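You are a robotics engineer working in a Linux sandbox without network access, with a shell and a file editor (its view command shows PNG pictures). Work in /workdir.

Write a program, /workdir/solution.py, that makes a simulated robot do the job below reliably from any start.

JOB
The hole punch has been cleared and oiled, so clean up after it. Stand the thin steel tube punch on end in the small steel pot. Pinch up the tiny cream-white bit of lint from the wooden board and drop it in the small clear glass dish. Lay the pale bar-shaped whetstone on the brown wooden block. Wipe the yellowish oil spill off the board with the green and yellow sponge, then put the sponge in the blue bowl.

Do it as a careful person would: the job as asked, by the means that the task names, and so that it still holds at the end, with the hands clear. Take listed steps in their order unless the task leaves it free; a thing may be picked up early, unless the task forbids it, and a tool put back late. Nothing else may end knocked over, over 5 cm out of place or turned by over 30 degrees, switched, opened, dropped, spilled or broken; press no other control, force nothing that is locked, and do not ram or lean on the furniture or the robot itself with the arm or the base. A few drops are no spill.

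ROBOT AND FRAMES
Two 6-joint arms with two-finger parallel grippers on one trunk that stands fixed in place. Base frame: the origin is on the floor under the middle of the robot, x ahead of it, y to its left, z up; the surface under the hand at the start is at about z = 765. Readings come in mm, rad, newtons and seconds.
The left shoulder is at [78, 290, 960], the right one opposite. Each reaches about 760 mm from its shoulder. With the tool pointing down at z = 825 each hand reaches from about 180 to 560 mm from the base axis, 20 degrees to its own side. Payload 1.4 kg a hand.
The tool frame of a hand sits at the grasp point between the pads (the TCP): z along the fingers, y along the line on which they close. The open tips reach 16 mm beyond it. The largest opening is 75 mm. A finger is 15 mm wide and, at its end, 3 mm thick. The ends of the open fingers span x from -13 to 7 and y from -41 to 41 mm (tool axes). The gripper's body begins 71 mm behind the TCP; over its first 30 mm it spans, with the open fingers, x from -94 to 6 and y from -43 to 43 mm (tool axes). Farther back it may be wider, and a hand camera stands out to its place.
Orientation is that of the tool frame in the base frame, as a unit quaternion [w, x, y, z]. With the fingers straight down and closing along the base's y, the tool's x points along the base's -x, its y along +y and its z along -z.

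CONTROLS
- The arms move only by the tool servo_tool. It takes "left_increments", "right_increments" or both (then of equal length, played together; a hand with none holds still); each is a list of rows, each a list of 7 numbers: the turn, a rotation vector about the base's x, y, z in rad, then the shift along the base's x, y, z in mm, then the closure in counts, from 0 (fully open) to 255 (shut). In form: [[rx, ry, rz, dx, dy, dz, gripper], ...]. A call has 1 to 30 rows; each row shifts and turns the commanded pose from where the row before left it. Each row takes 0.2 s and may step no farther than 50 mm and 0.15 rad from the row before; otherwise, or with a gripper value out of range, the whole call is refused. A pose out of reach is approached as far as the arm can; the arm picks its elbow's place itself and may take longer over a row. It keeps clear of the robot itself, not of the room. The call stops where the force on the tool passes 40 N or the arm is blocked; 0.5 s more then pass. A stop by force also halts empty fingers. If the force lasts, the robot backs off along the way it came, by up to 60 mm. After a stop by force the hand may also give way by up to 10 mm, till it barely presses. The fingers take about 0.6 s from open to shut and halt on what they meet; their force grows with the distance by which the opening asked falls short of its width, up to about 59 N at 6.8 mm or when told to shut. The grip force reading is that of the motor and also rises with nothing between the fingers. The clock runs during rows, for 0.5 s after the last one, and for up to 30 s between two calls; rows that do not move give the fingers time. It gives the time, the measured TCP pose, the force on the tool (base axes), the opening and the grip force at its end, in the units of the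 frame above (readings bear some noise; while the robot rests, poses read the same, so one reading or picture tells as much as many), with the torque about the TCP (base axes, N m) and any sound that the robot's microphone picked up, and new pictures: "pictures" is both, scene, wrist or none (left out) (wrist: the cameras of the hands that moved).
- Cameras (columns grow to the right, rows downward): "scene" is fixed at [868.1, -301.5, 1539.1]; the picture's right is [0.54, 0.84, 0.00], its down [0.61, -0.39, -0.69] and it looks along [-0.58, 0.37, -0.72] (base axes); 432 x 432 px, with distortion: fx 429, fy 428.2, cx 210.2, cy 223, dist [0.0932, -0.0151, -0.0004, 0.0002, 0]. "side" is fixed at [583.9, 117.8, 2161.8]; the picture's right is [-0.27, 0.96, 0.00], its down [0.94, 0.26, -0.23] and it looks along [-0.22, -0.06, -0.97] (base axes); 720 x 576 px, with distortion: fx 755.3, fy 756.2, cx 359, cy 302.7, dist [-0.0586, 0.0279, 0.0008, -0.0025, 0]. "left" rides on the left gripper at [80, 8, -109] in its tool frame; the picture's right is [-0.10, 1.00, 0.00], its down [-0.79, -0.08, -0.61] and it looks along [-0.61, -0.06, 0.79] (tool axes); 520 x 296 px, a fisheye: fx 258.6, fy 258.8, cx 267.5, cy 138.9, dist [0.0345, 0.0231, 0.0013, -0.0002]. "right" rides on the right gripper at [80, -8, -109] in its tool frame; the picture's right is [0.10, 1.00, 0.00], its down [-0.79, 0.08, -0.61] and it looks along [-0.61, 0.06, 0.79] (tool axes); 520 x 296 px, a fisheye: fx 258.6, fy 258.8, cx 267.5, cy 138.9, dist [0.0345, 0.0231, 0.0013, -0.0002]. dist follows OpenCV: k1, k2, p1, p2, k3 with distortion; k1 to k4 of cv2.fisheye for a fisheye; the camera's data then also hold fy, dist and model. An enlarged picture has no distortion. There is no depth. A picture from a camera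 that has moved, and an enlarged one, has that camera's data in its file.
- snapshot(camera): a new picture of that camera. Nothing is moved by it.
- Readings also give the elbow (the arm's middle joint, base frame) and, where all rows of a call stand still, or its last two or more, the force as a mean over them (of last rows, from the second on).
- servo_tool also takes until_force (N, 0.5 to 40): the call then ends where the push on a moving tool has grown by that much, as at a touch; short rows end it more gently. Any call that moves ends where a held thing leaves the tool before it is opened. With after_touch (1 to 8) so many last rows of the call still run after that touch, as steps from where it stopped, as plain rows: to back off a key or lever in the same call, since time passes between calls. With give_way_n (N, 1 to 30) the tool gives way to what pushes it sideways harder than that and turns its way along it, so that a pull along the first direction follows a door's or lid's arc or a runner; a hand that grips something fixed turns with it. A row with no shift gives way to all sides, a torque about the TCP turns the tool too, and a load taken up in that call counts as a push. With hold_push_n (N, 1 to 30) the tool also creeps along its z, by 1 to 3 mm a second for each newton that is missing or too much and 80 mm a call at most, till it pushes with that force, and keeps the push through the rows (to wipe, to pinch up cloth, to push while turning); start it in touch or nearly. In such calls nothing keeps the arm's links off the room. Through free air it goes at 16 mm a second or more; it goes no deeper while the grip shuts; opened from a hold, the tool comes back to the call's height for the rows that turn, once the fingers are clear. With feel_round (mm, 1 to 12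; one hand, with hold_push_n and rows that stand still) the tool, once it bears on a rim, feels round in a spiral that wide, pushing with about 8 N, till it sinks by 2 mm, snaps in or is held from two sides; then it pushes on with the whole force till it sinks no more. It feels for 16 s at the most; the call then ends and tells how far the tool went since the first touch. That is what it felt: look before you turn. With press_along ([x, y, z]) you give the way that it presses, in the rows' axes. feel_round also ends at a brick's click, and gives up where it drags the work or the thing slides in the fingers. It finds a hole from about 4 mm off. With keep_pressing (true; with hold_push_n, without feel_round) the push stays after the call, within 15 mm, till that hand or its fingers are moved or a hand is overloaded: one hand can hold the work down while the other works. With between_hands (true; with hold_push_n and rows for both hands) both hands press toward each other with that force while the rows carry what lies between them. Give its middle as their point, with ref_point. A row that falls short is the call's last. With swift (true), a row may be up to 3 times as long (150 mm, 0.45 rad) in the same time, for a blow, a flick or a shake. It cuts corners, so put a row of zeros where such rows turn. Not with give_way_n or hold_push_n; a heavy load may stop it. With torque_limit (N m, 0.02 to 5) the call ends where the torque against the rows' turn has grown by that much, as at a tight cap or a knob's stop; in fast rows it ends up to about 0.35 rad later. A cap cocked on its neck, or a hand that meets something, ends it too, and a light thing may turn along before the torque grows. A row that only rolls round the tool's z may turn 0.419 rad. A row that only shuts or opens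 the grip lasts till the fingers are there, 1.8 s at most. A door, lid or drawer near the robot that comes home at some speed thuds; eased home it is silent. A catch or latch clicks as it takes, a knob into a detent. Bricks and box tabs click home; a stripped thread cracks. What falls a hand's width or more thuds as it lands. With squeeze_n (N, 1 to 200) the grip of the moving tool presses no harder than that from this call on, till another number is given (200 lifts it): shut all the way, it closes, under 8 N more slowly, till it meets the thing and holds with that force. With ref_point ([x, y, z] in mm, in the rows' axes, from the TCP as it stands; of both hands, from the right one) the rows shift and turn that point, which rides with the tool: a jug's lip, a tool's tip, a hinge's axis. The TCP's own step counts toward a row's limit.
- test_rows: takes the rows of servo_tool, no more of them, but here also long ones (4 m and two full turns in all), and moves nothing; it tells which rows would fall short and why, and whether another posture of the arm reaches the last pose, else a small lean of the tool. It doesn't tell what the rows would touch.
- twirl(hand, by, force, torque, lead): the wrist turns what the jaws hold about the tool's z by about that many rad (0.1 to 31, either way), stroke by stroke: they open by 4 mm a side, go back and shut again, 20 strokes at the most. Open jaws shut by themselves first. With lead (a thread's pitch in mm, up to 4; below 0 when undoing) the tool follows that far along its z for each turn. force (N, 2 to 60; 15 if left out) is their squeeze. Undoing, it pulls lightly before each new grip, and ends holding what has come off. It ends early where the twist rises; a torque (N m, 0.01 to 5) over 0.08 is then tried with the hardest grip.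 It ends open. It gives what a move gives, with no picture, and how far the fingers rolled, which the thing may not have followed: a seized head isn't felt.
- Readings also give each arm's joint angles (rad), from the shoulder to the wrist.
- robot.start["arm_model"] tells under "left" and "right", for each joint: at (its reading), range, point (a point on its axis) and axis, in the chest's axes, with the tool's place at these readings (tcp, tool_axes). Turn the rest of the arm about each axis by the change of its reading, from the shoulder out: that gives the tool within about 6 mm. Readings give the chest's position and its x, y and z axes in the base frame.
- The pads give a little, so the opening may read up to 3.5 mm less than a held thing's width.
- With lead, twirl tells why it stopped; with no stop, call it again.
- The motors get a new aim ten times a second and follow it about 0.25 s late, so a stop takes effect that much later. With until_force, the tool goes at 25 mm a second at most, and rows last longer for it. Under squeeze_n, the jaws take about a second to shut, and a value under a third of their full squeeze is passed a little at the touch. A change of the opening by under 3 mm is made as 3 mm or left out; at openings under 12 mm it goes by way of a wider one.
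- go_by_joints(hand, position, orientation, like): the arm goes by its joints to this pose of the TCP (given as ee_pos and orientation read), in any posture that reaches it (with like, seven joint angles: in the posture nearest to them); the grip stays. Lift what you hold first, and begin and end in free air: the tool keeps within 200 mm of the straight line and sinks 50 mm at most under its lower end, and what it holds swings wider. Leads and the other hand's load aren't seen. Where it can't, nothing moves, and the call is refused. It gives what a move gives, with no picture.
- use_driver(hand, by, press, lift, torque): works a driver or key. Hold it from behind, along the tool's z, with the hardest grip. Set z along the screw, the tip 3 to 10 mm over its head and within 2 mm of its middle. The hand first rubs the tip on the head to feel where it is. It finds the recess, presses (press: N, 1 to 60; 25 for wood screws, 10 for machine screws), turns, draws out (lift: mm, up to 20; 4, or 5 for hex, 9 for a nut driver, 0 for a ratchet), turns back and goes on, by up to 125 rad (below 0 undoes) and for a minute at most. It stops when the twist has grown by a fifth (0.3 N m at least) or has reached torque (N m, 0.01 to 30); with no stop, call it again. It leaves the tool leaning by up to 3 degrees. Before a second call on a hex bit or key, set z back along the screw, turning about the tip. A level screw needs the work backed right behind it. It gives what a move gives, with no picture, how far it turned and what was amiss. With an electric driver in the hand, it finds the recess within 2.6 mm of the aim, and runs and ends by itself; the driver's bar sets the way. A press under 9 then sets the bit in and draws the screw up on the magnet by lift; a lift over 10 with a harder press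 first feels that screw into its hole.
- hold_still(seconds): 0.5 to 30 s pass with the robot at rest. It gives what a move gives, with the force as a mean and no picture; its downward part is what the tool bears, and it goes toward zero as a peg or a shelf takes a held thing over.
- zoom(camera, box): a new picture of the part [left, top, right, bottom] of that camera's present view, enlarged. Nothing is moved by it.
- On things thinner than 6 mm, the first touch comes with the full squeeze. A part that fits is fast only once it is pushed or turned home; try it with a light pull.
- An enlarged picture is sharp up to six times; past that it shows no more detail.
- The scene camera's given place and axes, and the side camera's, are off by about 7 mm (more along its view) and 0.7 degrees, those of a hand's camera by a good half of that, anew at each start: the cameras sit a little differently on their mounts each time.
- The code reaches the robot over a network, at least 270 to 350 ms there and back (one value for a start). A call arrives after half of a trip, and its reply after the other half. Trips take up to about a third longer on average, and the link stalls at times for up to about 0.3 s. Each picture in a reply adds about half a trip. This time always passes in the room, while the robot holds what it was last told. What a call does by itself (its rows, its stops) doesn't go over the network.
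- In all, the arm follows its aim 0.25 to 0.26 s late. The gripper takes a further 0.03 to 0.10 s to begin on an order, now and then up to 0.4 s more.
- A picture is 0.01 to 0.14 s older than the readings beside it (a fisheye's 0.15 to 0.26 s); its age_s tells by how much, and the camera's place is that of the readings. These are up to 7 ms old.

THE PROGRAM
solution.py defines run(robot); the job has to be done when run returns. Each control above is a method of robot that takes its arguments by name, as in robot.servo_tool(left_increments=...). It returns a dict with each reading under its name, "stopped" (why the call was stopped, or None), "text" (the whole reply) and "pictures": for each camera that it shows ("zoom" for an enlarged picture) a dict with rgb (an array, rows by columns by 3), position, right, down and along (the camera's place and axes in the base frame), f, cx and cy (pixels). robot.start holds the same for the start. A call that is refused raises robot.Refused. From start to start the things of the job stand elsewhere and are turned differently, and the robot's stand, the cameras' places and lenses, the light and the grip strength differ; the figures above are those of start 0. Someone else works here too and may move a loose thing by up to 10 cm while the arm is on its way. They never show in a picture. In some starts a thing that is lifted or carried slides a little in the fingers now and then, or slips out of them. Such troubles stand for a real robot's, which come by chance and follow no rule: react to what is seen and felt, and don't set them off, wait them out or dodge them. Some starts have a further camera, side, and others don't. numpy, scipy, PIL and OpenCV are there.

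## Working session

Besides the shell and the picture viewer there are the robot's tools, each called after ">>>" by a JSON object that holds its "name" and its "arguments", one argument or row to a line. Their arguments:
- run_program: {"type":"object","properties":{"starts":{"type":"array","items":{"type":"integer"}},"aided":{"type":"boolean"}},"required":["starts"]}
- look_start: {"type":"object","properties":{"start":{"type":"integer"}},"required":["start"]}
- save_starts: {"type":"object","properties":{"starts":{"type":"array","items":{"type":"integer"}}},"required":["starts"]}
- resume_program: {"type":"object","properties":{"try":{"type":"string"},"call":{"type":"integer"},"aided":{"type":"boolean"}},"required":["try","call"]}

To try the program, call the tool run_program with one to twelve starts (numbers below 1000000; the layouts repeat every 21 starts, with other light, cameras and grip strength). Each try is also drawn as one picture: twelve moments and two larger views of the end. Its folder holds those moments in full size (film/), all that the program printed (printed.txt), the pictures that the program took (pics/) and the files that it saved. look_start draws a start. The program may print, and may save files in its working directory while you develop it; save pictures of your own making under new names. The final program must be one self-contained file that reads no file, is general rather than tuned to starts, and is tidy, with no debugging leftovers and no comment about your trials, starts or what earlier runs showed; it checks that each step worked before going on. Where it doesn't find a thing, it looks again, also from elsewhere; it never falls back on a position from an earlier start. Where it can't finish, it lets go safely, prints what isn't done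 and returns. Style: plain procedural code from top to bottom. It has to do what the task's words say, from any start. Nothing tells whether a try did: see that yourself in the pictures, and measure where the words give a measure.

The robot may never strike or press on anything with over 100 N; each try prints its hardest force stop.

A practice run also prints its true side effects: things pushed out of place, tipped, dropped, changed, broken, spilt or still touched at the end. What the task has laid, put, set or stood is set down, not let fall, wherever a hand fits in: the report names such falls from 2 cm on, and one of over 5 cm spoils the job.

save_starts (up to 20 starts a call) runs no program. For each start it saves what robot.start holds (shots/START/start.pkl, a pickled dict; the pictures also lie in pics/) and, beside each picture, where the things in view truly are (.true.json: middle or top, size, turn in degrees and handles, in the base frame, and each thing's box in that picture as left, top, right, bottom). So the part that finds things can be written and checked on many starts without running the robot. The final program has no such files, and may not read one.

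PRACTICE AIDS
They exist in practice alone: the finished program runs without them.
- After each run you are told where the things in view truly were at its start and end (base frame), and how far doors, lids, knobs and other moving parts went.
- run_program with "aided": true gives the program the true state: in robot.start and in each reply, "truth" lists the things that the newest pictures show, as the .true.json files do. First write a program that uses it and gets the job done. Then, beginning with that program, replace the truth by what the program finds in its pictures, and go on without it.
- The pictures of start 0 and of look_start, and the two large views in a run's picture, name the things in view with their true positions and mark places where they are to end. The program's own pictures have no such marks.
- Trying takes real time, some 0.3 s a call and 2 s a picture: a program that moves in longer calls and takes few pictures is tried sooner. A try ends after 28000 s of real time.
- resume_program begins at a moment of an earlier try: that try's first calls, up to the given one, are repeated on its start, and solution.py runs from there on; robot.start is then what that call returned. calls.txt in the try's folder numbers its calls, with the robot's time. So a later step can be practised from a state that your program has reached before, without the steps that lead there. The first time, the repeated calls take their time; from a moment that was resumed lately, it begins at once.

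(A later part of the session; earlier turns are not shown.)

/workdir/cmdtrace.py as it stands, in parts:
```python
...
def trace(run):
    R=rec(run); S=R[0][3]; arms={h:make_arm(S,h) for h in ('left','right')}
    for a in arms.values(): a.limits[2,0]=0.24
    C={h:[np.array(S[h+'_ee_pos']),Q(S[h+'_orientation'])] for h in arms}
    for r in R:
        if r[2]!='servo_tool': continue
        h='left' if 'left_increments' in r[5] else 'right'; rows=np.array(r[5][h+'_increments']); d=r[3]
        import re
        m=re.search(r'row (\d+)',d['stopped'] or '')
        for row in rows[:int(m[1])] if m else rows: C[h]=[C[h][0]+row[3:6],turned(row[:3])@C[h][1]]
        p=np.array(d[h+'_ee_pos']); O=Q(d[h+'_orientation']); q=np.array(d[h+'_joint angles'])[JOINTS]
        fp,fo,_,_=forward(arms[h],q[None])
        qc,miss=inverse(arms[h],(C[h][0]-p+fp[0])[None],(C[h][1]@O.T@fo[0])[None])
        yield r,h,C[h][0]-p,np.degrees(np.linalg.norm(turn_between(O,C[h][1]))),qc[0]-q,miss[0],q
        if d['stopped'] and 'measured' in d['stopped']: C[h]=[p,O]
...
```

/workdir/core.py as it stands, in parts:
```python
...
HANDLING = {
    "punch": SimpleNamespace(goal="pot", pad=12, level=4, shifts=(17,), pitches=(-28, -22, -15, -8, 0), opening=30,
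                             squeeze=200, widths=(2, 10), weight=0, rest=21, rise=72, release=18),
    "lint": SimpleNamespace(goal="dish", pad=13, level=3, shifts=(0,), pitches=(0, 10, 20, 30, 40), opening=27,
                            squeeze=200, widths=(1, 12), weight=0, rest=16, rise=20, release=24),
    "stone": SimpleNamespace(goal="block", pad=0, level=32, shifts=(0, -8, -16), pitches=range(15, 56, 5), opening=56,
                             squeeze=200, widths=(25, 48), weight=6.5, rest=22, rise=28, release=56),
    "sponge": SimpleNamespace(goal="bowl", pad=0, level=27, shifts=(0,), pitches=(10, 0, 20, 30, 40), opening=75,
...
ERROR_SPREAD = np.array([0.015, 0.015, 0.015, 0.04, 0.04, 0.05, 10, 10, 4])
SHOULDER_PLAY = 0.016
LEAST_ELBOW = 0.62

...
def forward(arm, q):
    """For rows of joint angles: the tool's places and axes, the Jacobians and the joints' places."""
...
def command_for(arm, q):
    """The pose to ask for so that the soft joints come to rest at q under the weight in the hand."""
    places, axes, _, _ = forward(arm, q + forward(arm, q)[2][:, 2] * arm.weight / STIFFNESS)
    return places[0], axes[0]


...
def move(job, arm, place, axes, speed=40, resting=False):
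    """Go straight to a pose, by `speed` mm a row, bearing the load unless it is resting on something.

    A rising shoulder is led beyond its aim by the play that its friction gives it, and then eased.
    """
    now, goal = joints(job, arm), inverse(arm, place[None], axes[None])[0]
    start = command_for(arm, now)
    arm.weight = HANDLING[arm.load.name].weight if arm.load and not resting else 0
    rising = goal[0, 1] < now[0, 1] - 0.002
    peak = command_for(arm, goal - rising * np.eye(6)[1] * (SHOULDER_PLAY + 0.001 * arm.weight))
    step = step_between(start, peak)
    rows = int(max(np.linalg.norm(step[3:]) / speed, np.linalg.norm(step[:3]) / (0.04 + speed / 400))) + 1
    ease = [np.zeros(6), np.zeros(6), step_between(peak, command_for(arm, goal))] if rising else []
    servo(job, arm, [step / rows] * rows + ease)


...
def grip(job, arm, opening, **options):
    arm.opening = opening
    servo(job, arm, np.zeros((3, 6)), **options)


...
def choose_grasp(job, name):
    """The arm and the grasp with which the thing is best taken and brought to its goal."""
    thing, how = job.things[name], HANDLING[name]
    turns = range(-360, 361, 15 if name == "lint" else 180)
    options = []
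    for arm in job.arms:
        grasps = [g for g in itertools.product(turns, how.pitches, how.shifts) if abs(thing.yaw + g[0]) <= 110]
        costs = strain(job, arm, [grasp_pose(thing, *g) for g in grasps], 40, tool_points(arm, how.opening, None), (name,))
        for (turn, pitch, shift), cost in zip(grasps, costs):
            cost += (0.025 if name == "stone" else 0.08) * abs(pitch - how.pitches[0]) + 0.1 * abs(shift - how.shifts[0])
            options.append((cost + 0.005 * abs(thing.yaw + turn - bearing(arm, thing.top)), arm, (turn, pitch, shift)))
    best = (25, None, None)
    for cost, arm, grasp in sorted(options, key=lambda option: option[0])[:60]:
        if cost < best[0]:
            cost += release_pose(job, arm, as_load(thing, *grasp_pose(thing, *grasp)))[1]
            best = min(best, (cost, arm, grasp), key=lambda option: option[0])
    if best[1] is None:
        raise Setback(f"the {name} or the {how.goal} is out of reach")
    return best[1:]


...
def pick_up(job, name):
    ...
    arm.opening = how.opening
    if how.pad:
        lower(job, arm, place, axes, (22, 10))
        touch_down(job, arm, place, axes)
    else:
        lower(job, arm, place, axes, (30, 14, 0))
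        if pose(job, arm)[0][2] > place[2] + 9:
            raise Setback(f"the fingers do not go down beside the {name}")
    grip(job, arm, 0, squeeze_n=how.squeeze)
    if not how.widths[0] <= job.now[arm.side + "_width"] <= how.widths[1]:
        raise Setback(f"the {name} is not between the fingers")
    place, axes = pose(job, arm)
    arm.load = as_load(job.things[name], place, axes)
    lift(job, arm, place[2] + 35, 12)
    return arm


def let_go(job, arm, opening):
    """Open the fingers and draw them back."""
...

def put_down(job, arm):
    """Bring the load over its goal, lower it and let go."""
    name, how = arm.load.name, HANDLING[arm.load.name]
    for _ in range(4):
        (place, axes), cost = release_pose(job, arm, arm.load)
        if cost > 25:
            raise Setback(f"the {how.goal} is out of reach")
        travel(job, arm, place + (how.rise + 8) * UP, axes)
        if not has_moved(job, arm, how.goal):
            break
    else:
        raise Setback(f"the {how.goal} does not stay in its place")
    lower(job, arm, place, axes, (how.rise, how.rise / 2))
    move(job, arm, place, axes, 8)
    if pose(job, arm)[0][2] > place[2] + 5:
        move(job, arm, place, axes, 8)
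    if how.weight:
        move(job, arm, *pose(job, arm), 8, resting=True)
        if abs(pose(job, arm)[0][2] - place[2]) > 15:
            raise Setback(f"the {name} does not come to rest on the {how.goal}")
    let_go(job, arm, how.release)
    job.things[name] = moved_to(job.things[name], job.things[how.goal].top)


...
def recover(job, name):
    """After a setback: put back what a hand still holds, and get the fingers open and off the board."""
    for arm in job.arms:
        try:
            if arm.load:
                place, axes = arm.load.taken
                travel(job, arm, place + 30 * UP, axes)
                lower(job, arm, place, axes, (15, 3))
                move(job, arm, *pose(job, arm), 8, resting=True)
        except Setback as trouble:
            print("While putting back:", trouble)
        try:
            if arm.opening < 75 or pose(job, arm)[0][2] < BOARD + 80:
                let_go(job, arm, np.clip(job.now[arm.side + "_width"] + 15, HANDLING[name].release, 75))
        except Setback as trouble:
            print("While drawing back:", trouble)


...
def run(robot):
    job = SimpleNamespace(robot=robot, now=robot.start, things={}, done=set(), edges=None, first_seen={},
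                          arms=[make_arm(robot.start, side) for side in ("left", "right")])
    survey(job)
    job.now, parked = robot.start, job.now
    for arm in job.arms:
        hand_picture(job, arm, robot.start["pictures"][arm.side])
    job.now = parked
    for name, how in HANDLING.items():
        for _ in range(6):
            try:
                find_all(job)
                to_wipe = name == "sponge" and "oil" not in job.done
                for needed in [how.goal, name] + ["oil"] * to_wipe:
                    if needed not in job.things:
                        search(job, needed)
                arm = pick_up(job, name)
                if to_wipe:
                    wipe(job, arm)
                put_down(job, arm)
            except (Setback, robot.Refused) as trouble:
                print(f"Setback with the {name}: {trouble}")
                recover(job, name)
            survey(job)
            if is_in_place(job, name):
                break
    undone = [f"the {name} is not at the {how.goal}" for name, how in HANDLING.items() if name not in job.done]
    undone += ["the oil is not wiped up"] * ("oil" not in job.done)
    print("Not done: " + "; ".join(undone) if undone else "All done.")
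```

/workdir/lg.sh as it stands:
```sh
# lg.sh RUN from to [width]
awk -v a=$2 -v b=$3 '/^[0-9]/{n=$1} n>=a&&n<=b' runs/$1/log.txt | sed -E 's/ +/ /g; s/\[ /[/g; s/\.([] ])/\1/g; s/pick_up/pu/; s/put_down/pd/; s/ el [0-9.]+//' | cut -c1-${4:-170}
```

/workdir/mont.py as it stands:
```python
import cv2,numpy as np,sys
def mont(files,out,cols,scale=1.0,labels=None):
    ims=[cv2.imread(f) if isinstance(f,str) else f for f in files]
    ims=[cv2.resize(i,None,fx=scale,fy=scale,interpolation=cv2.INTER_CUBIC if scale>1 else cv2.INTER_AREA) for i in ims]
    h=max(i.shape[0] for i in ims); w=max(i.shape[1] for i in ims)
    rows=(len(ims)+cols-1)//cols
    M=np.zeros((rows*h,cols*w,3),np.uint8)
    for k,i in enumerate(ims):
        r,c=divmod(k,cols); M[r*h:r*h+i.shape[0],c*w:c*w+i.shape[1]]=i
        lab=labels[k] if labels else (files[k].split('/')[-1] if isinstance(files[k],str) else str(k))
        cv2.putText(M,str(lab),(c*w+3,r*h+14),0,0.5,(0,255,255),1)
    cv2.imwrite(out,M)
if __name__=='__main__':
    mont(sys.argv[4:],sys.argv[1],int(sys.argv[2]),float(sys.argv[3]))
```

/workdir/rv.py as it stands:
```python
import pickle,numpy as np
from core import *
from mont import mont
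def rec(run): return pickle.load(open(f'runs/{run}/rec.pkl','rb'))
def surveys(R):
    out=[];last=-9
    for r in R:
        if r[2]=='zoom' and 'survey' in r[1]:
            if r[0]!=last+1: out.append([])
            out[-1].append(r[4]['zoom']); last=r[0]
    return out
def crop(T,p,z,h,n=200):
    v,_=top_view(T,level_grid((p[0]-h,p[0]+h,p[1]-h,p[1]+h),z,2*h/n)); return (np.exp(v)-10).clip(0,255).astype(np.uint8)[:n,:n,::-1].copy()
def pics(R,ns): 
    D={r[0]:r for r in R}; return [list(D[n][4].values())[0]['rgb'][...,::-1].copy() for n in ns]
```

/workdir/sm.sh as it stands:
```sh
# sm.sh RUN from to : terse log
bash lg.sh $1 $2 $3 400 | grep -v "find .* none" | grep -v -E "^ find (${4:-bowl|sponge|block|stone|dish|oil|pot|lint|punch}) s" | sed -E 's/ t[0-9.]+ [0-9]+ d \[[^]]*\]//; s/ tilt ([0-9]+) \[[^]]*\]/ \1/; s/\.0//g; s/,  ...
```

```bash
cd /workdir && python3 cmdtrace.py 014_start60 99 108; python3 cmdtrace.py 014_start51 96 105; bash sm.sh 014_start51 96 105 | grep -v -E "^ (find|register)" ; python3 cmdtrace.py 014_start46 100 125 | grep -E "lift|trav|lower|put_"; python3 - <<'EOF'
from rv import *
R=rec('014_start60')
for r in R:
    if r[0] in (102,105,106): print(r[0], r[3]['text'][:300].replace('\n',' | '), np.array(r[5]['left_increments']).round(2)[-4:])
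EOF
```

```text
99 lower l [-2  2 -8] 8 1 [-0.    0.02  0.01 -0.01  0.   -0.  ] 0 el 1.84 [-2  0  2] 
100 grip l [-2  1 -8] 8 1 [ 0.    0.02  0.01 -0.01 -0.   -0.01] 0 el 1.84 [-1  0  3] 
101 lift l [24 -7 48] 54 9 [-0.   -0.03 -0.03 -0.1   0.01 -0.01] 0 el 1.84 [-1  1 -6] 
102 travel l [ 16 -14  53] 57 9 [ 0.   -0.03 -0.04 -0.09 -0.   -0.01] 0 el 0.93 [-16  10  -4] 
105 lower l [ 31 -25  81] 90 15 [ 0.   -0.04 -0.04 -0.18  0.   -0.  ] 0 el 0.93 [ 1 -1 -1] STOP
106 lift l [ 19 -15  79] 82 12 [ 0.   -0.09  0.02 -0.14 -0.    0.  ] 0 el 0.8 [ 0  0 -3] STOP
107 grip l [-12   8 -16] 21 5 [ 0.    0.    0.01  0.07  0.   -0.  ] 0 el 0.8 [ 2 -1 -2] 
108 let_go l [-18  12 -35] 41 7 [0.   0.   0.05 0.07 0.   0.  ] 0 el 1.02 [ 5 -4  0] 
96 lift r [18 12 59] 63 9 [ 0.   -0.04 -0.05 -0.07  0.03 -0.  ] 0 el 0.94 [ 4  4 -6] 
97 travel r [22  7 53] 57 9 [-0.   -0.03 -0.04 -0.09 -0.01 -0.01] 0 el 1.75 [-6 -2 -4] 
101 lower r [24  8 48] 53 9 [-0.   -0.02 -0.05 -0.08 -0.01  0.  ] 0 el 1.75 [-4  0 -4] 
102 lower r [32  9 60] 68 11 [-0.01 -0.03 -0.05 -0.11 -0.02  0.01] 0 el 1.76 [0 1 0] STOP
103 lift r [35 13 80] 88 15 [ 0.   -0.06 -0.04 -0.16 -0.01 -0.  ] 0 el 1.74 [ 1  0 -3] STOP
104 grip r [-12  -4 -13] 18 4 [-0.    0.   -0.    0.08 -0.   -0.  ] 0 el 1.74 [ 0  0 -3] 
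105 let_go r [-21  -8 -38] 44 8 [-0.    0.02  0.03  0.09  0.   -0.  ] 0 el 1.83 [-2  0  0] 
96 pu/lift r p [589 101 856] [-12 59 14] F [4 4 -6] w 32.8 
 TRUE 96 stone [598 86 814] yaw 0 1 | to [605 104 832] err [1 2 -2] 1.6
97 pd/travel r p [604 -98 888] [33 63 -3] F [-6 -2 -4] w 32.8 
 TRUE 97 stone [613 -104 845] yaw 30 2 | to [617 -87 855] err [1 -0 3] 2.1
101 pd/lower r p [602 -98 880] [30 62 0] F [-4 -0 -4] w 32.8 
 TRUE 101 stone [610 -101 838] yaw 30 1 | to [617 -87 847] err [-1 1 5] 0.7
102 pd/lower r p [597 -100 849] [29 59 2] F [0 1 -0] w 32.5 ['STOP 2 (right hand): the arm was blocked']
 TRUE 102 stone [604 -104 809] yaw 29 0 | to [617 -87 833] err [-8 -2 -12] 2.6
103 recover/travel/lift r p [586 -104 860] [27 56 3] F [1 -0 -3] w 32.5 ['STOP 7 (right hand): the arm was blocked']
 TRUE 103 stone [591 -109 820] yaw 29 4 | to [609 -88 851] err [-11 -4 -18] 3.6
104 recover/let_go/grip r p [598 -100 874] [29 60 2] F [-0 0 -3] w 55.6 
 TRUE 104 stone [590 -109 809] yaw 29 0
105 recover/let_go r p [575 -114 944] [30 63 0] F [-2 0 0] w 55.6 | to [581 -106 892] err [11 5 24] 3.5
 recover done
102 lower l [ 0 -1 -5] 5 1 [ 0.    0.02 -0.   -0.    0.    0.  ] 0 el 2.0 [0 0 3] 
103 lower l [ 0 -1 -5] 5 1 [ 0.    0.02 -0.   -0.01 -0.    0.  ] 0 el 2.03 [0 0 2] 
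104 lower l [-1 -1 -5] 5 1 [ 0.    0.02 -0.   -0.01 -0.   -0.  ] 0 el 2.05 [0 1 2] 
106 lift l [ 2  0 -1] 2 0 [ 0.    0.02 -0.02  0.01  0.   -0.  ] 0 el 2.01 [0 0 0] 
107 travel l [ 2 -3 -3] 4 0 [ 0.01  0.02 -0.01 -0.   -0.   -0.  ] 0 el 1.91 [-1  0  0] 
108 travel l [-1 -2 -7] 7 1 [ 0.01  0.02  0.   -0.01 -0.   -0.  ] 0 el 1.91 [-1  1  2] 
109 lower l [-2 -2 -6] 6 1 [ 0.01  0.01  0.01 -0.02 -0.   -0.  ] 0 el 1.94 [0 0 2] 
113 lift l [ 4 -2  9] 9 1 [ 0.01 -0.01 -0.03  0.03  0.01  0.  ] 0 el 1.83 [1 0 0] 
114 travel l [ 0 -3  7] 7 0 [ 0.01  0.   -0.03  0.03 -0.    0.  ] 0 el 1.86 [-3  2 -1] 
116 travel l [ 0 -1  2] 2 1 [ 0.01  0.01 -0.02  0.03  0.01  0.01] 0 el 1.94 [2 0 0] 
117 travel l [ 1 -1  2] 2 1 [ 0.01  0.01 -0.02  0.03  0.01  0.01] 0 el 1.96 [0 2 3] 
118 lower l [0 1 1] 1 1 [ 0.01  0.   -0.01  0.02  0.02  0.01] 0 el 1.98 [0 0 1] 
122 lift l [ 3 -1 14] 14 0 [-0.   -0.02 -0.04  0.06  0.    0.  ] 0 el 2.0 [ 1  0 -1] 
123 travel l [ 2  1 13] 13 1 [ 0.   -0.01 -0.05  0.06  0.01  0.  ] 0 el 1.86 [-3  1 -1] 
125 travel l [0 1 9] 8 1 [ 0.   -0.01 -0.03  0.05  0.01  0.01] 0 el 1.96 [0 0 2] 
102 t: 208.4 | left_ee_pos: [620.2, -92.2, 887.6] | left_orientation: [0.474, 0.233, 0.835, -0.154] | left_contact_force: [-15.5, 10.4, -4.4] | left_torque: [-0.03, -0.09, 0.11] | left_width: 32.5 | left_grasp_force: 60.4 | left_joint angles: [0.613, 1.056, 0.0, 0.929, 0.115, 1.593, 0.054] | left_elbow: [264.0, 155.9,  [[ 1.000e-02 -0.000e+00 -5.000e-02  2.170e+00 -1.693e+01  3.320e+00
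   2.550e+02]
 [ 1.000e-02 -0.000e+00 -5.000e-02  2.170e+00 -1.693e+01  3.320e+00
   2.550e+02]
 [ 1.000e-02 -0.000e+00 -5.000e-02  2.170e+00 -1.693e+01  3.320e+00
   2.550e+02]
 [ 1.000e-02 -0.000e+00 -5.000e-02  2.170e+00 -1.693e+01  3.320e+00
   2.550e+02]]
105 t: 212.9 | left_ee_pos: [604.3, -88.5, 843.1] | left_orientation: [0.427, 0.244, 0.859, -0.141] | left_contact_force: [1.2, -1.2, -1.2] | left_torque: [0.19, 0.24, 0.04] | left_width: 32.5 | left_grasp_force: 60.6 | left_joint angles: [0.621, 1.107, 0.0, 0.932, 0.169, 1.592, 0.058] | left_elbow: [267.8, 151.1, 1078 [[ -0.     0.    -0.    -0.57  -3.48  -8.3  255.  ]
 [ -0.     0.    -0.    -0.57  -3.48  -8.3  255.  ]]
106 t: 215.8 | left_ee_pos: [605.6, -88.3, 873.6] | left_orientation: [0.419, 0.245, 0.864, -0.137] | left_contact_force: [0.0, -0.4, -3.3] | left_torque: [-0.11, -0.09, 0.0] | left_width: 32.5 | left_grasp_force: 59.4 | left_joint angles: [0.62, 1.103, 0.0, 0.801, 0.326, 1.592, 0.058] | left_elbow: [268.0, 151.0, 1079 [[-3.000e-02 -4.000e-02  0.000e+00  4.120e+00 -2.940e+00  2.510e+01
   2.550e+02]
 [ 0.000e+00  0.000e+00  0.000e+00  0.000e+00  0.000e+00  0.000e+00
   2.550e+02]
 [ 0.000e+00  0.000e+00  0.000e+00  0.000e+00  0.000e+00  0.000e+00
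   2.550e+02]
 [ 1.000e-02  2.000e-02 -0.000e+00 -3.300e-01  2.400e-01 -1.594e+01
   2.550e+02]]
```

```bash
cd /workdir && cat > d15.py <<'EOF'
from cmdtrace import *
import glob,os
for run in sys.argv[1:]:
    prev=None; print('==',run)
    for r,h,off,ang,dq,miss,q in trace(run):
        d=r[3]; rows=np.array(r[5][h+'_increments']); p=np.array(d[h+'_ee_pos'])
        if 28<d[h+'_width']<36 and d[h+'_grasp_force']>30 and np.linalg.norm(off)>25:
            print(r[0],r[1].split('/')[-1][:5],len(rows),'cmd',rows[:,3:6].sum(0).round().astype(int),'got',(p-prev[0]).round().astype(int),'dq',(q-prev[1])[1:4].round(3),'lead',int(np.linalg.norm(off)),(dq[1:4]*1000).round().astype(int),(d['stopped'] or '')[11:17])
        prev=(p,q)
EOF
python3 d15.py 009_start30 009_start39 010_start39 011_start30 014_start60 014_start51 014_start52 014_start46 009_start2 2>&1 | sed -E 's/ +/ /g; s/\[ /[/g' | cut -c1-110
```

```text
== 009_start30
227 lift 9 cmd [21 14 102] got [-11 -6 1] dq [-0.03 0.01 0.09] lead 98 [-80 -49 -110] row 9 
228 lift 2 cmd [-2 -2 30] got [-4 -5 4] dq [-0.02 -0. 0.05] lead 26 [-43 -6 20] 
229 lift 2 cmd [2 4 28] got [-11 -4 -3] dq [-0.01 0. 0.07] lead 60 [-72 -20 -32] row 2 
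261 lift 9 cmd [22 15 94] got [-1 -2 20] dq [-0.04 -0.02 0.06] lead 57 [-59 -27 -45] 
262 lift 2 cmd [0 1 15] got [-12 -6 -11] dq [0.01 -0.02 0.09] lead 86 [-87 -28 -106] row 2 
263 lift 2 cmd [-2 -2 30] got [-4 -4 4] dq [-0.01 -0.02 0.06] lead 26 [-42 -11 21] 
264 lift 2 cmd [3 3 29] got [2 2 25] dq [-0.04 -0.03 0.04] lead 30 [-45 -10 5] 
265 trave 2 cmd [16 11 10] got [16 13 11] dq [-0. 0.02 -0.13] lead 28 [-50 11 -13] 
271 recov 9 cmd [-24 -16 -59] got [-1 1 -6] dq [0.01 -0.01 0. ] lead 60 [80 -8 75] 
303 grip 3 cmd [0 0 0] got [-1 2 -1] dq [0. -0. 0.01] lead 38 [55 -20 68] 
304 lift 9 cmd [22 15 93] got [-10 -5 1] dq [-0.01 -0.01 0.09] lead 60 [-68 -28 -34] row 9 
305 lift 2 cmd [-2 -2 30] got [-5 -5 5] dq [-0.02 -0.01 0.05] lead 26 [-37 -18 24] 
306 lift 2 cmd [4 3 28] got [-2 -2 13] dq [-0.02 -0.03 0.07] lead 42 [-56 -14 -17] 
307 lift 1 cmd [7 5 15] got [6 5 13] dq [-0.01 -0.01 -0.02] lead 44 [-57 -5 -39] 
308 trave 1 cmd [12 6 5] got [15 11 12] dq [-0. 0.01 -0.11] lead 36 [-52 6 -35] 
312 recov 9 cmd [-24 -16 -58] got [-2 0 -9] dq [0.01 -0.01 0. ] lead 39 [55 -10 51] 
345 grip 3 cmd [0 0 0] got [0 0 0] dq [-0. 0. 0.] lead 26 [42 -15 39] 
346 lift 8 cmd [21 14 91] got [2 0 24] dq [-0.02 -0.05 0.07] lead 43 [-50 -18 -28] 
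347 lift 1 cmd [-4 0 11] got [-1 3 18] dq [-0.01 -0.04 0.05] lead 35 [-50 5 -38] 
348 trave 11 cmd [48 -187 16] got [45 -183 13] dq [-0.27 0.46 -0.24] lead 38 [-56 3 -43] 
354 lower 1 cmd [-1 -3 0] got [-1 -2 5] dq [-0.01 0.01 -0.01] lead 33 [-52 15 -57] 
355 lower 2 cmd [2 -2 -18] got [1 -1 -9] dq [0.01 0.04 -0.06] lead 26 [-33 7 -54] 
358 put_d 8 cmd [-27 -10 -53] got [-2 0 -8] dq [0.01 -0. 0.01] lead 34 [43 8 31] 
== 009_start39
95 lift 9 cmd [26 -9 94] got [-8 3 19] dq [-0.07 0.01 0.08] lead 60 [-50 -32 -78] 
96 lift 2 cmd [5 -2 18] got [4 -2 12] dq [-0.02 -0.02 0.02] lead 66 [-54 -39 -80] 
97 lift 3 cmd [-3 1 51] got [1 0 52] dq [-0.1 -0.06 0.15] lead 64 [-51 -41 -74] 
98 trave 14 cmd [29 -235 20] got [39 -234 31] dq [0.58 -1.12 0.44] lead 52 [-13 -61 -62] 
99 trave 4 cmd [1 0 -55] got [-7 3 -61] dq [0.06 0.06 -0.04] lead 59 [-15 -65 -77] 
103 lower 1 cmd [4 2 0] got [2 1 -17] dq [0.01 0.06 -0.07] lead 75 [-45 -58 -73] 
104 lower 1 cmd [2 0 1] got [-1 0 -6] dq [0.01 0.01 -0.01] lead 82 [-59 -35 -109] row 1 
105 lift 3 cmd [-5 3 50] got [-12 8 8] dq [-0.04 -0.01 0.12] lead 42 [-46 -23 -4] 
106 lift 3 cmd [7 -5 45] got [2 2 31] dq [-0.02 -0.08 0.09] lead 57 [-58 0 -83] 
107 lift 1 cmd [7 -8 14] got [6 -6 7] dq [0. 0.01 -0.06] lead 64 [-55 -12 -97] 
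108 trave 14 cmd [-22 233 -15] got [-28 225 -8] dq [-0.57 1.08 -0.5 ] lead 58 [-56 -19 -82] 
109 trave 3 cmd [3 1 -40] got [3 2 -20] dq [0.05 0.05 -0.14] lead 39 [-17 -16 -98] 
110 lower 4 cmd [0 0 -36] got [-1 2 -36] dq [0.08 0. -0.05] lead 40 [-19 -21 -85] 
111 lower 2 cmd [0 -2 -10] got [1 -2 -3] dq [0.01 0. -0.02] lead 33 [-6 -14 -101] 
112 lower 1 cmd [-1 0 -7] got [1 0 -3] dq [0.01 0. -0.02] lead 29 [-4 -13 -89] 
113 recov 9 cmd [-28 9 -60] got [-1 -2 -5] dq [0.01 -0. -0.01] lead 32 [48 -6 39] 
145 lift 9 cmd [26 -9 94] got [-2 0 25] dq [-0.06 -0. 0.07] lead 62 [-55 -34 -70] 
146 lift 1 cmd [1 0 12] got [2 0 12] dq [-0.03 -0.01 0.03] lead 62 [-53 -39 -62] 
147 trave 13 cmd [23 -226 44] got [34 -224 48] dq [0.46 -1.04 0.5 ] lead 55 [-24 -51 -66] 
151 lower 3 cmd [3 2 -23] got [1 1 -20] dq [0.04 -0. -0.01] lead 52 [-22 -41 -77] 
152 lower 2 cmd [2 1 -17] got [1 -1 -16] dq [0.02 0.03 -0.04] lead 52 [-33 -18 -90] 
153 put_d 2 cmd [1 1 -14] got [-4 1 -18] dq [0.01 0.02 -0.01] lead 56 [-34 -11 -121] row 2 
154 lift 2 cmd [-3 2 30] got [-4 4 4] dq [-0.02 0. 0.04] lead 25 [-35 -14 22] 
155 lift 2 cmd [2 -1 28] got [-6 4 4] dq [-0.02 -0.01 0.06] lead 51 [-55 -25 -13] 
156 lift 2 cmd [7 -6 27] got [-4 2 -3] dq [0. -0.01 0.04] lead 83 [-75 -31 -85] row 2 
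== 010_start39
Traceback (most recent call last):
 File "/workdir/d15.py", line 5, in <module>
 for r,h,off,ang,dq,miss,q in trace(run):
 ~~~~~^^^^^
 File "/workdir/cmdtrace.py", line 6, in trace
 R=rec(run); S=R[0][3]; arms={h:make_arm(S,h) for h in ('left','right')}
 File "/workdir/rv.py", line 4, in rec
 def rec(run): return pickle.load(open(f'runs/{run}/rec.pkl','rb'))
 ~~~~^^^^^^^^^^^^^^^^^^^^^^^^^^^^
FileNotFoundError: [Errno 2] No such file or directory: 'runs/010_start39/rec.pkl'
```

```bash
cd /workdir && bash sm.sh 014_start51 36 56 | grep -v -E "^ (register)" | cut -c1-200 | head -50; bash sm.sh 014_start60 8 20 | cut -c1-150 | head -30
```

```text
37 pu/travel r p [357 7 882] [43 6 2] F [-6 -6 -1] w 74.9 | to [366 24 871] err [2 -2 3] 0.2
 find lint w [365.8 23.2 768 ] 0 s0.69
39 pu r p [352 20 831] [44 6 2] F [-3 -3 1] w 74.9 | to [366 23 821] err [2 2 2] 0.5
 find lint w [365 22.5 768 ] 0 s0.74
41 pu/lower r p [348 18 811] [43 6 3] F [-6 -7 1] w 26.8 | to [365 22 803] err [-1 -2 -0] 0.3
42 pu/lower r p [349 21 799] [43 6 2] F [-4 -5 2] w 26.8 | to [365 22 791] err [0 2 1] 0.3
43 pu/touch_down r p [348 21 785] [43 6 2] F [-2 -3 3] w 26.8 | to [365 22 777] err [-1 1 0] 0.2
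44 pu/touch_down r p [348 21 784] [43 6 2] F [-0 -1 3] w 26.8 
45 pu/touch_down r p [348 21 783] [43 6 2] F [-1 -1 6] w 26.8 
46 pu/grip r p [349 24 783] [43 7 3] F [-0 -1 5] w 0 
 TRUE 46 lint [369 -6 767] yaw -72 6
47 recover/let_go/grip r p [343 29 784] [43 7 4] F [-2 -1 5] w 23.9 
48 recover/let_go r p [343 16 834] [43 5 2] F [1 0 -0] w 23.9 | to [360 31 840] err [0 -11 -14] 2.4
 recover done
49 survey/park/travel r p [196 -555 972] [-56 22 1] F [-2 4 -3] w 74.9 | to [209 -513 960] err [4 -0 2] 0.8
 is_in_place lint False cpu 45
 choose_grasp right (45 0 0)
56 pu/travel r p [357 12 883] [43 7 2] F [-7 -7 -1] w 74.9 | to [375 19 871] err [-0 -1 3] 0.8
 find lint w [374.2 18 768 ] 0 s0.66
9 pu/travel r p [373 -216 886] [60 -27 -3] F [-8 -5 1] w 75 | to [382 -219 870] err [-2 -0 1] 0.9
 register [1.3 7.9 11.6] [-1.6 -3.4 -0.4]
 find punch w [370.2 -246 768 ] 72 s0.33
11 pu r p [371 -227 823] [71 -27 1] F [-2 -1 3] w 75 | to [377 -224 820] err [1 1 1] 0.6
 register [1.4 2.6 0.3] [-0.4 0.2 -0.5]
 find punch w [372.5 -237.5 768 ] 62 s0.46
 choose_grasp right (0 -28 17)
13 pu/travel r p [372 -227 869] [63 -28 2] F [-1 0 -0] w 75 | to [383 -218 870] err [-1 -2 -3] 1.2
 register [-2.5 1.6 -2.3] [-1 -0.4 0.7]
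 find punch w [371 -240.2 768 ] 66 s0.28
15 pu r p [377 -228 829] [65 -26 2] F [-2 -1 2] w 75 | to [380 -220 820] err [2 1 4] 0.8
 register [3 -0.3 3.1] [0.4 0.4 -0.2]
 find punch w [367 -244.2 768 ] 63 s0.43
17 pu/lower r p [371 -232 804] [64 -26 2] F [-1 1 2] w 30.4 | to [377 -224 802] err [2 0 1] 1.1
18 pu/lower r p [368 -232 791] [63 -27 2] F [1 2 2] w 30.4 | to [377 -224 790] err [-0 0 -0] 0.3
19 pu/touch_down r p [368 -232 781] [63 -27 2] F [-5 -1 5] w 30.2 | to [377 -224 776] err [-1 -0 3] 0.5
20 pu/touch_down r p [368 -232 781] [63 -27 2] F [-2 -1 6] w 30.4 
```

```bash
cd /workdir && python3 - <<'EOF'
from rv import *
ims=[]
for run,n in (('014_start51',40),('014_start60',None),('014_start46',None),('009_start33',None)):
    R=rec(run)
    sn=[r for r in R if r[2]=='snapshot' and 'pick_up' in r[1]]
    # second view of the lint: find snapshots while hand is near y>-100 and x<400
    prev=None;c=[]
    for r in R:
        if r[2]=='servo_tool': prev=r
        if r[2]=='snapshot' and 'pick_up' in r[1]:
            h=r[5]['camera']; p=prev[3][h+'_ee_pos']
            if abs(p[1])<120 and p[0]<400 and p[2]<845: c.append((r,h))
    r,h=c[0]; im=r[4][h]['rgb']
    print(run,r[0],h)
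    ims.append(cv2.resize(im[40:150,205:330,::-1],None,fx=2.4,fy=2.4,interpolation=cv2.INTER_CUBIC))
R=rec('014_start51'); A=surveys(R)[0]
top=np.hstack(ims)
sc=crop(A,np.array([365.5,23,0]),768,14,top.shape[0])
cv2.imwrite('v/a.png',np.hstack([top,sc]))
EOF
```

```text
014_start51 40 right
014_start60 43 left
014_start46 40 left
009_start33 51 right
```

View /workdir/v/a.png

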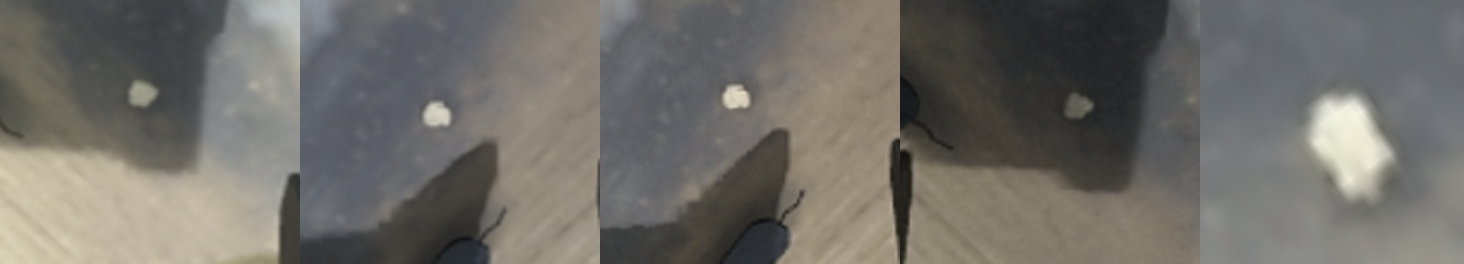

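```bash
cd /workdir && python3 - <<'EOF'
s=open('core.py').read()
def rep(a,b,n=1):
    global s
    assert s.count(a)==n,(a,s.count(a))
    s=s.replace(a,b)
rep('''SHOULDER_PLAY = 0.016
''','''PLAY = np.array([0, 0.016, 0.009, 0.008, 0, 0])
''')
rep('''    A rising shoulder is led beyond its aim by the play that its friction gives it, and then eased.''',
'''    A joint that works against gravity is led beyond its aim by the play that friction gives it, and then eased.''')
rep('''    rising = goal[0, 1] < now[0, 1] - 0.002
    peak = command_for(arm, goal - rising * np.eye(6)[1] * (SHOULDER_PLAY + 0.001 * arm.weight))
''','''    upward = np.sign(forward(arm, goal)[2][:, 2]) * (PLAY > 0)
    rising = upward * (goal - now) > 0.001
    peak = command_for(arm, goal + rising * upward * (PLAY + 0.002 * arm.weight))
''')
rep('''if rising else []''','''if rising.any() else []''')
rep('''pitches=range(15, 56, 5), opening=56,''','''pitches=range(15, 56, 5), opening=50,''')
rep('''rise=28, release=56),''','''rise=28, release=50),''')
rep('''                let_go(job, arm, np.clip(job.now[arm.side + "_width"] + 15, HANDLING[name].release, 75))''',
'''                let_go(job, arm, arm.opening or np.clip(job.now[arm.side + "_width"] + 15, HANDLING[name].release, 75))''')
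rep('''            options.append((cost + 0.005''','''            cost += name == "lint" and arm is job.last_arm
            options.append((cost + 0.005''')
rep('''    """The arm and the grasp with which the thing is best taken and brought to its goal."""''',
'''    """The arm and the grasp with which the thing is best taken and brought to its goal.

    The hands take turns at the lint: a crumb that does not hold one way round may hold the other.
    """''')
rep('''    grip(job, arm, 0, squeeze_n=how.squeeze)
''','''    job.last_arm = arm
    grip(job, arm, 0, squeeze_n=how.squeeze)
''')
rep('''edges=None, first_seen={},''','''edges=None, first_seen={}, last_arm=None,''')
rep('''                put_down(job, arm)
''','''                try:
                    put_down(job, arm)
                except Setback as trouble:
                    if not arm.load:
                        raise
                    print(f"Second try at putting the {name} down: {trouble}")
                    put_down(job, arm)
''')
open('core.py','w').write(s)
EOF
cat core.py shim.py > solution.py; grep -n "choose_grasp" runs/014_start60/log.txt | head -3;  sed -n 1,400p runs/014_start60/calls.txt | sed -n 28,36p; grep -n -B3 "is_in_place punch" runs/014_start51/log.txt runs/014_start60/log.txt | grep -E "^runs.*-[0-9]+ " | cut -c1-80
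```

```text
22:   choose_grasp right (0, -28, 17)
29:   choose_grasp right (0, -28, 17)
77:   choose_grasp left (-45, 0, 0)
28 73.4 s servo_tool
29 75.0 s servo_tool
30 76.9 s servo_tool
31 78.3 s servo_tool
32 80.8 s servo_tool
33 84.4 s servo_tool
34 84.7 s zoom
35 85.2 s zoom
36 85.7 s zoom
runs/014_start51/log.txt-53-28 put_down/let_go/grip r t75.3 3 d [0. 0. 0.] p [ 6
runs/014_start51/log.txt-54-29 put_down/let_go r t77.8 8 d [-38.  -6.  45.] p [ 
runs/014_start51/log.txt-55-30 survey/park/travel r t81.8 16 d [-380. -320.   75
runs/014_start60/log.txt-60-32 put_down/let_go r t80.8 8 d [-37.  -6.  46.] p [ 
runs/014_start60/log.txt-61-33 survey/park/travel r t84.4 14 d [-274. -294.   89
```

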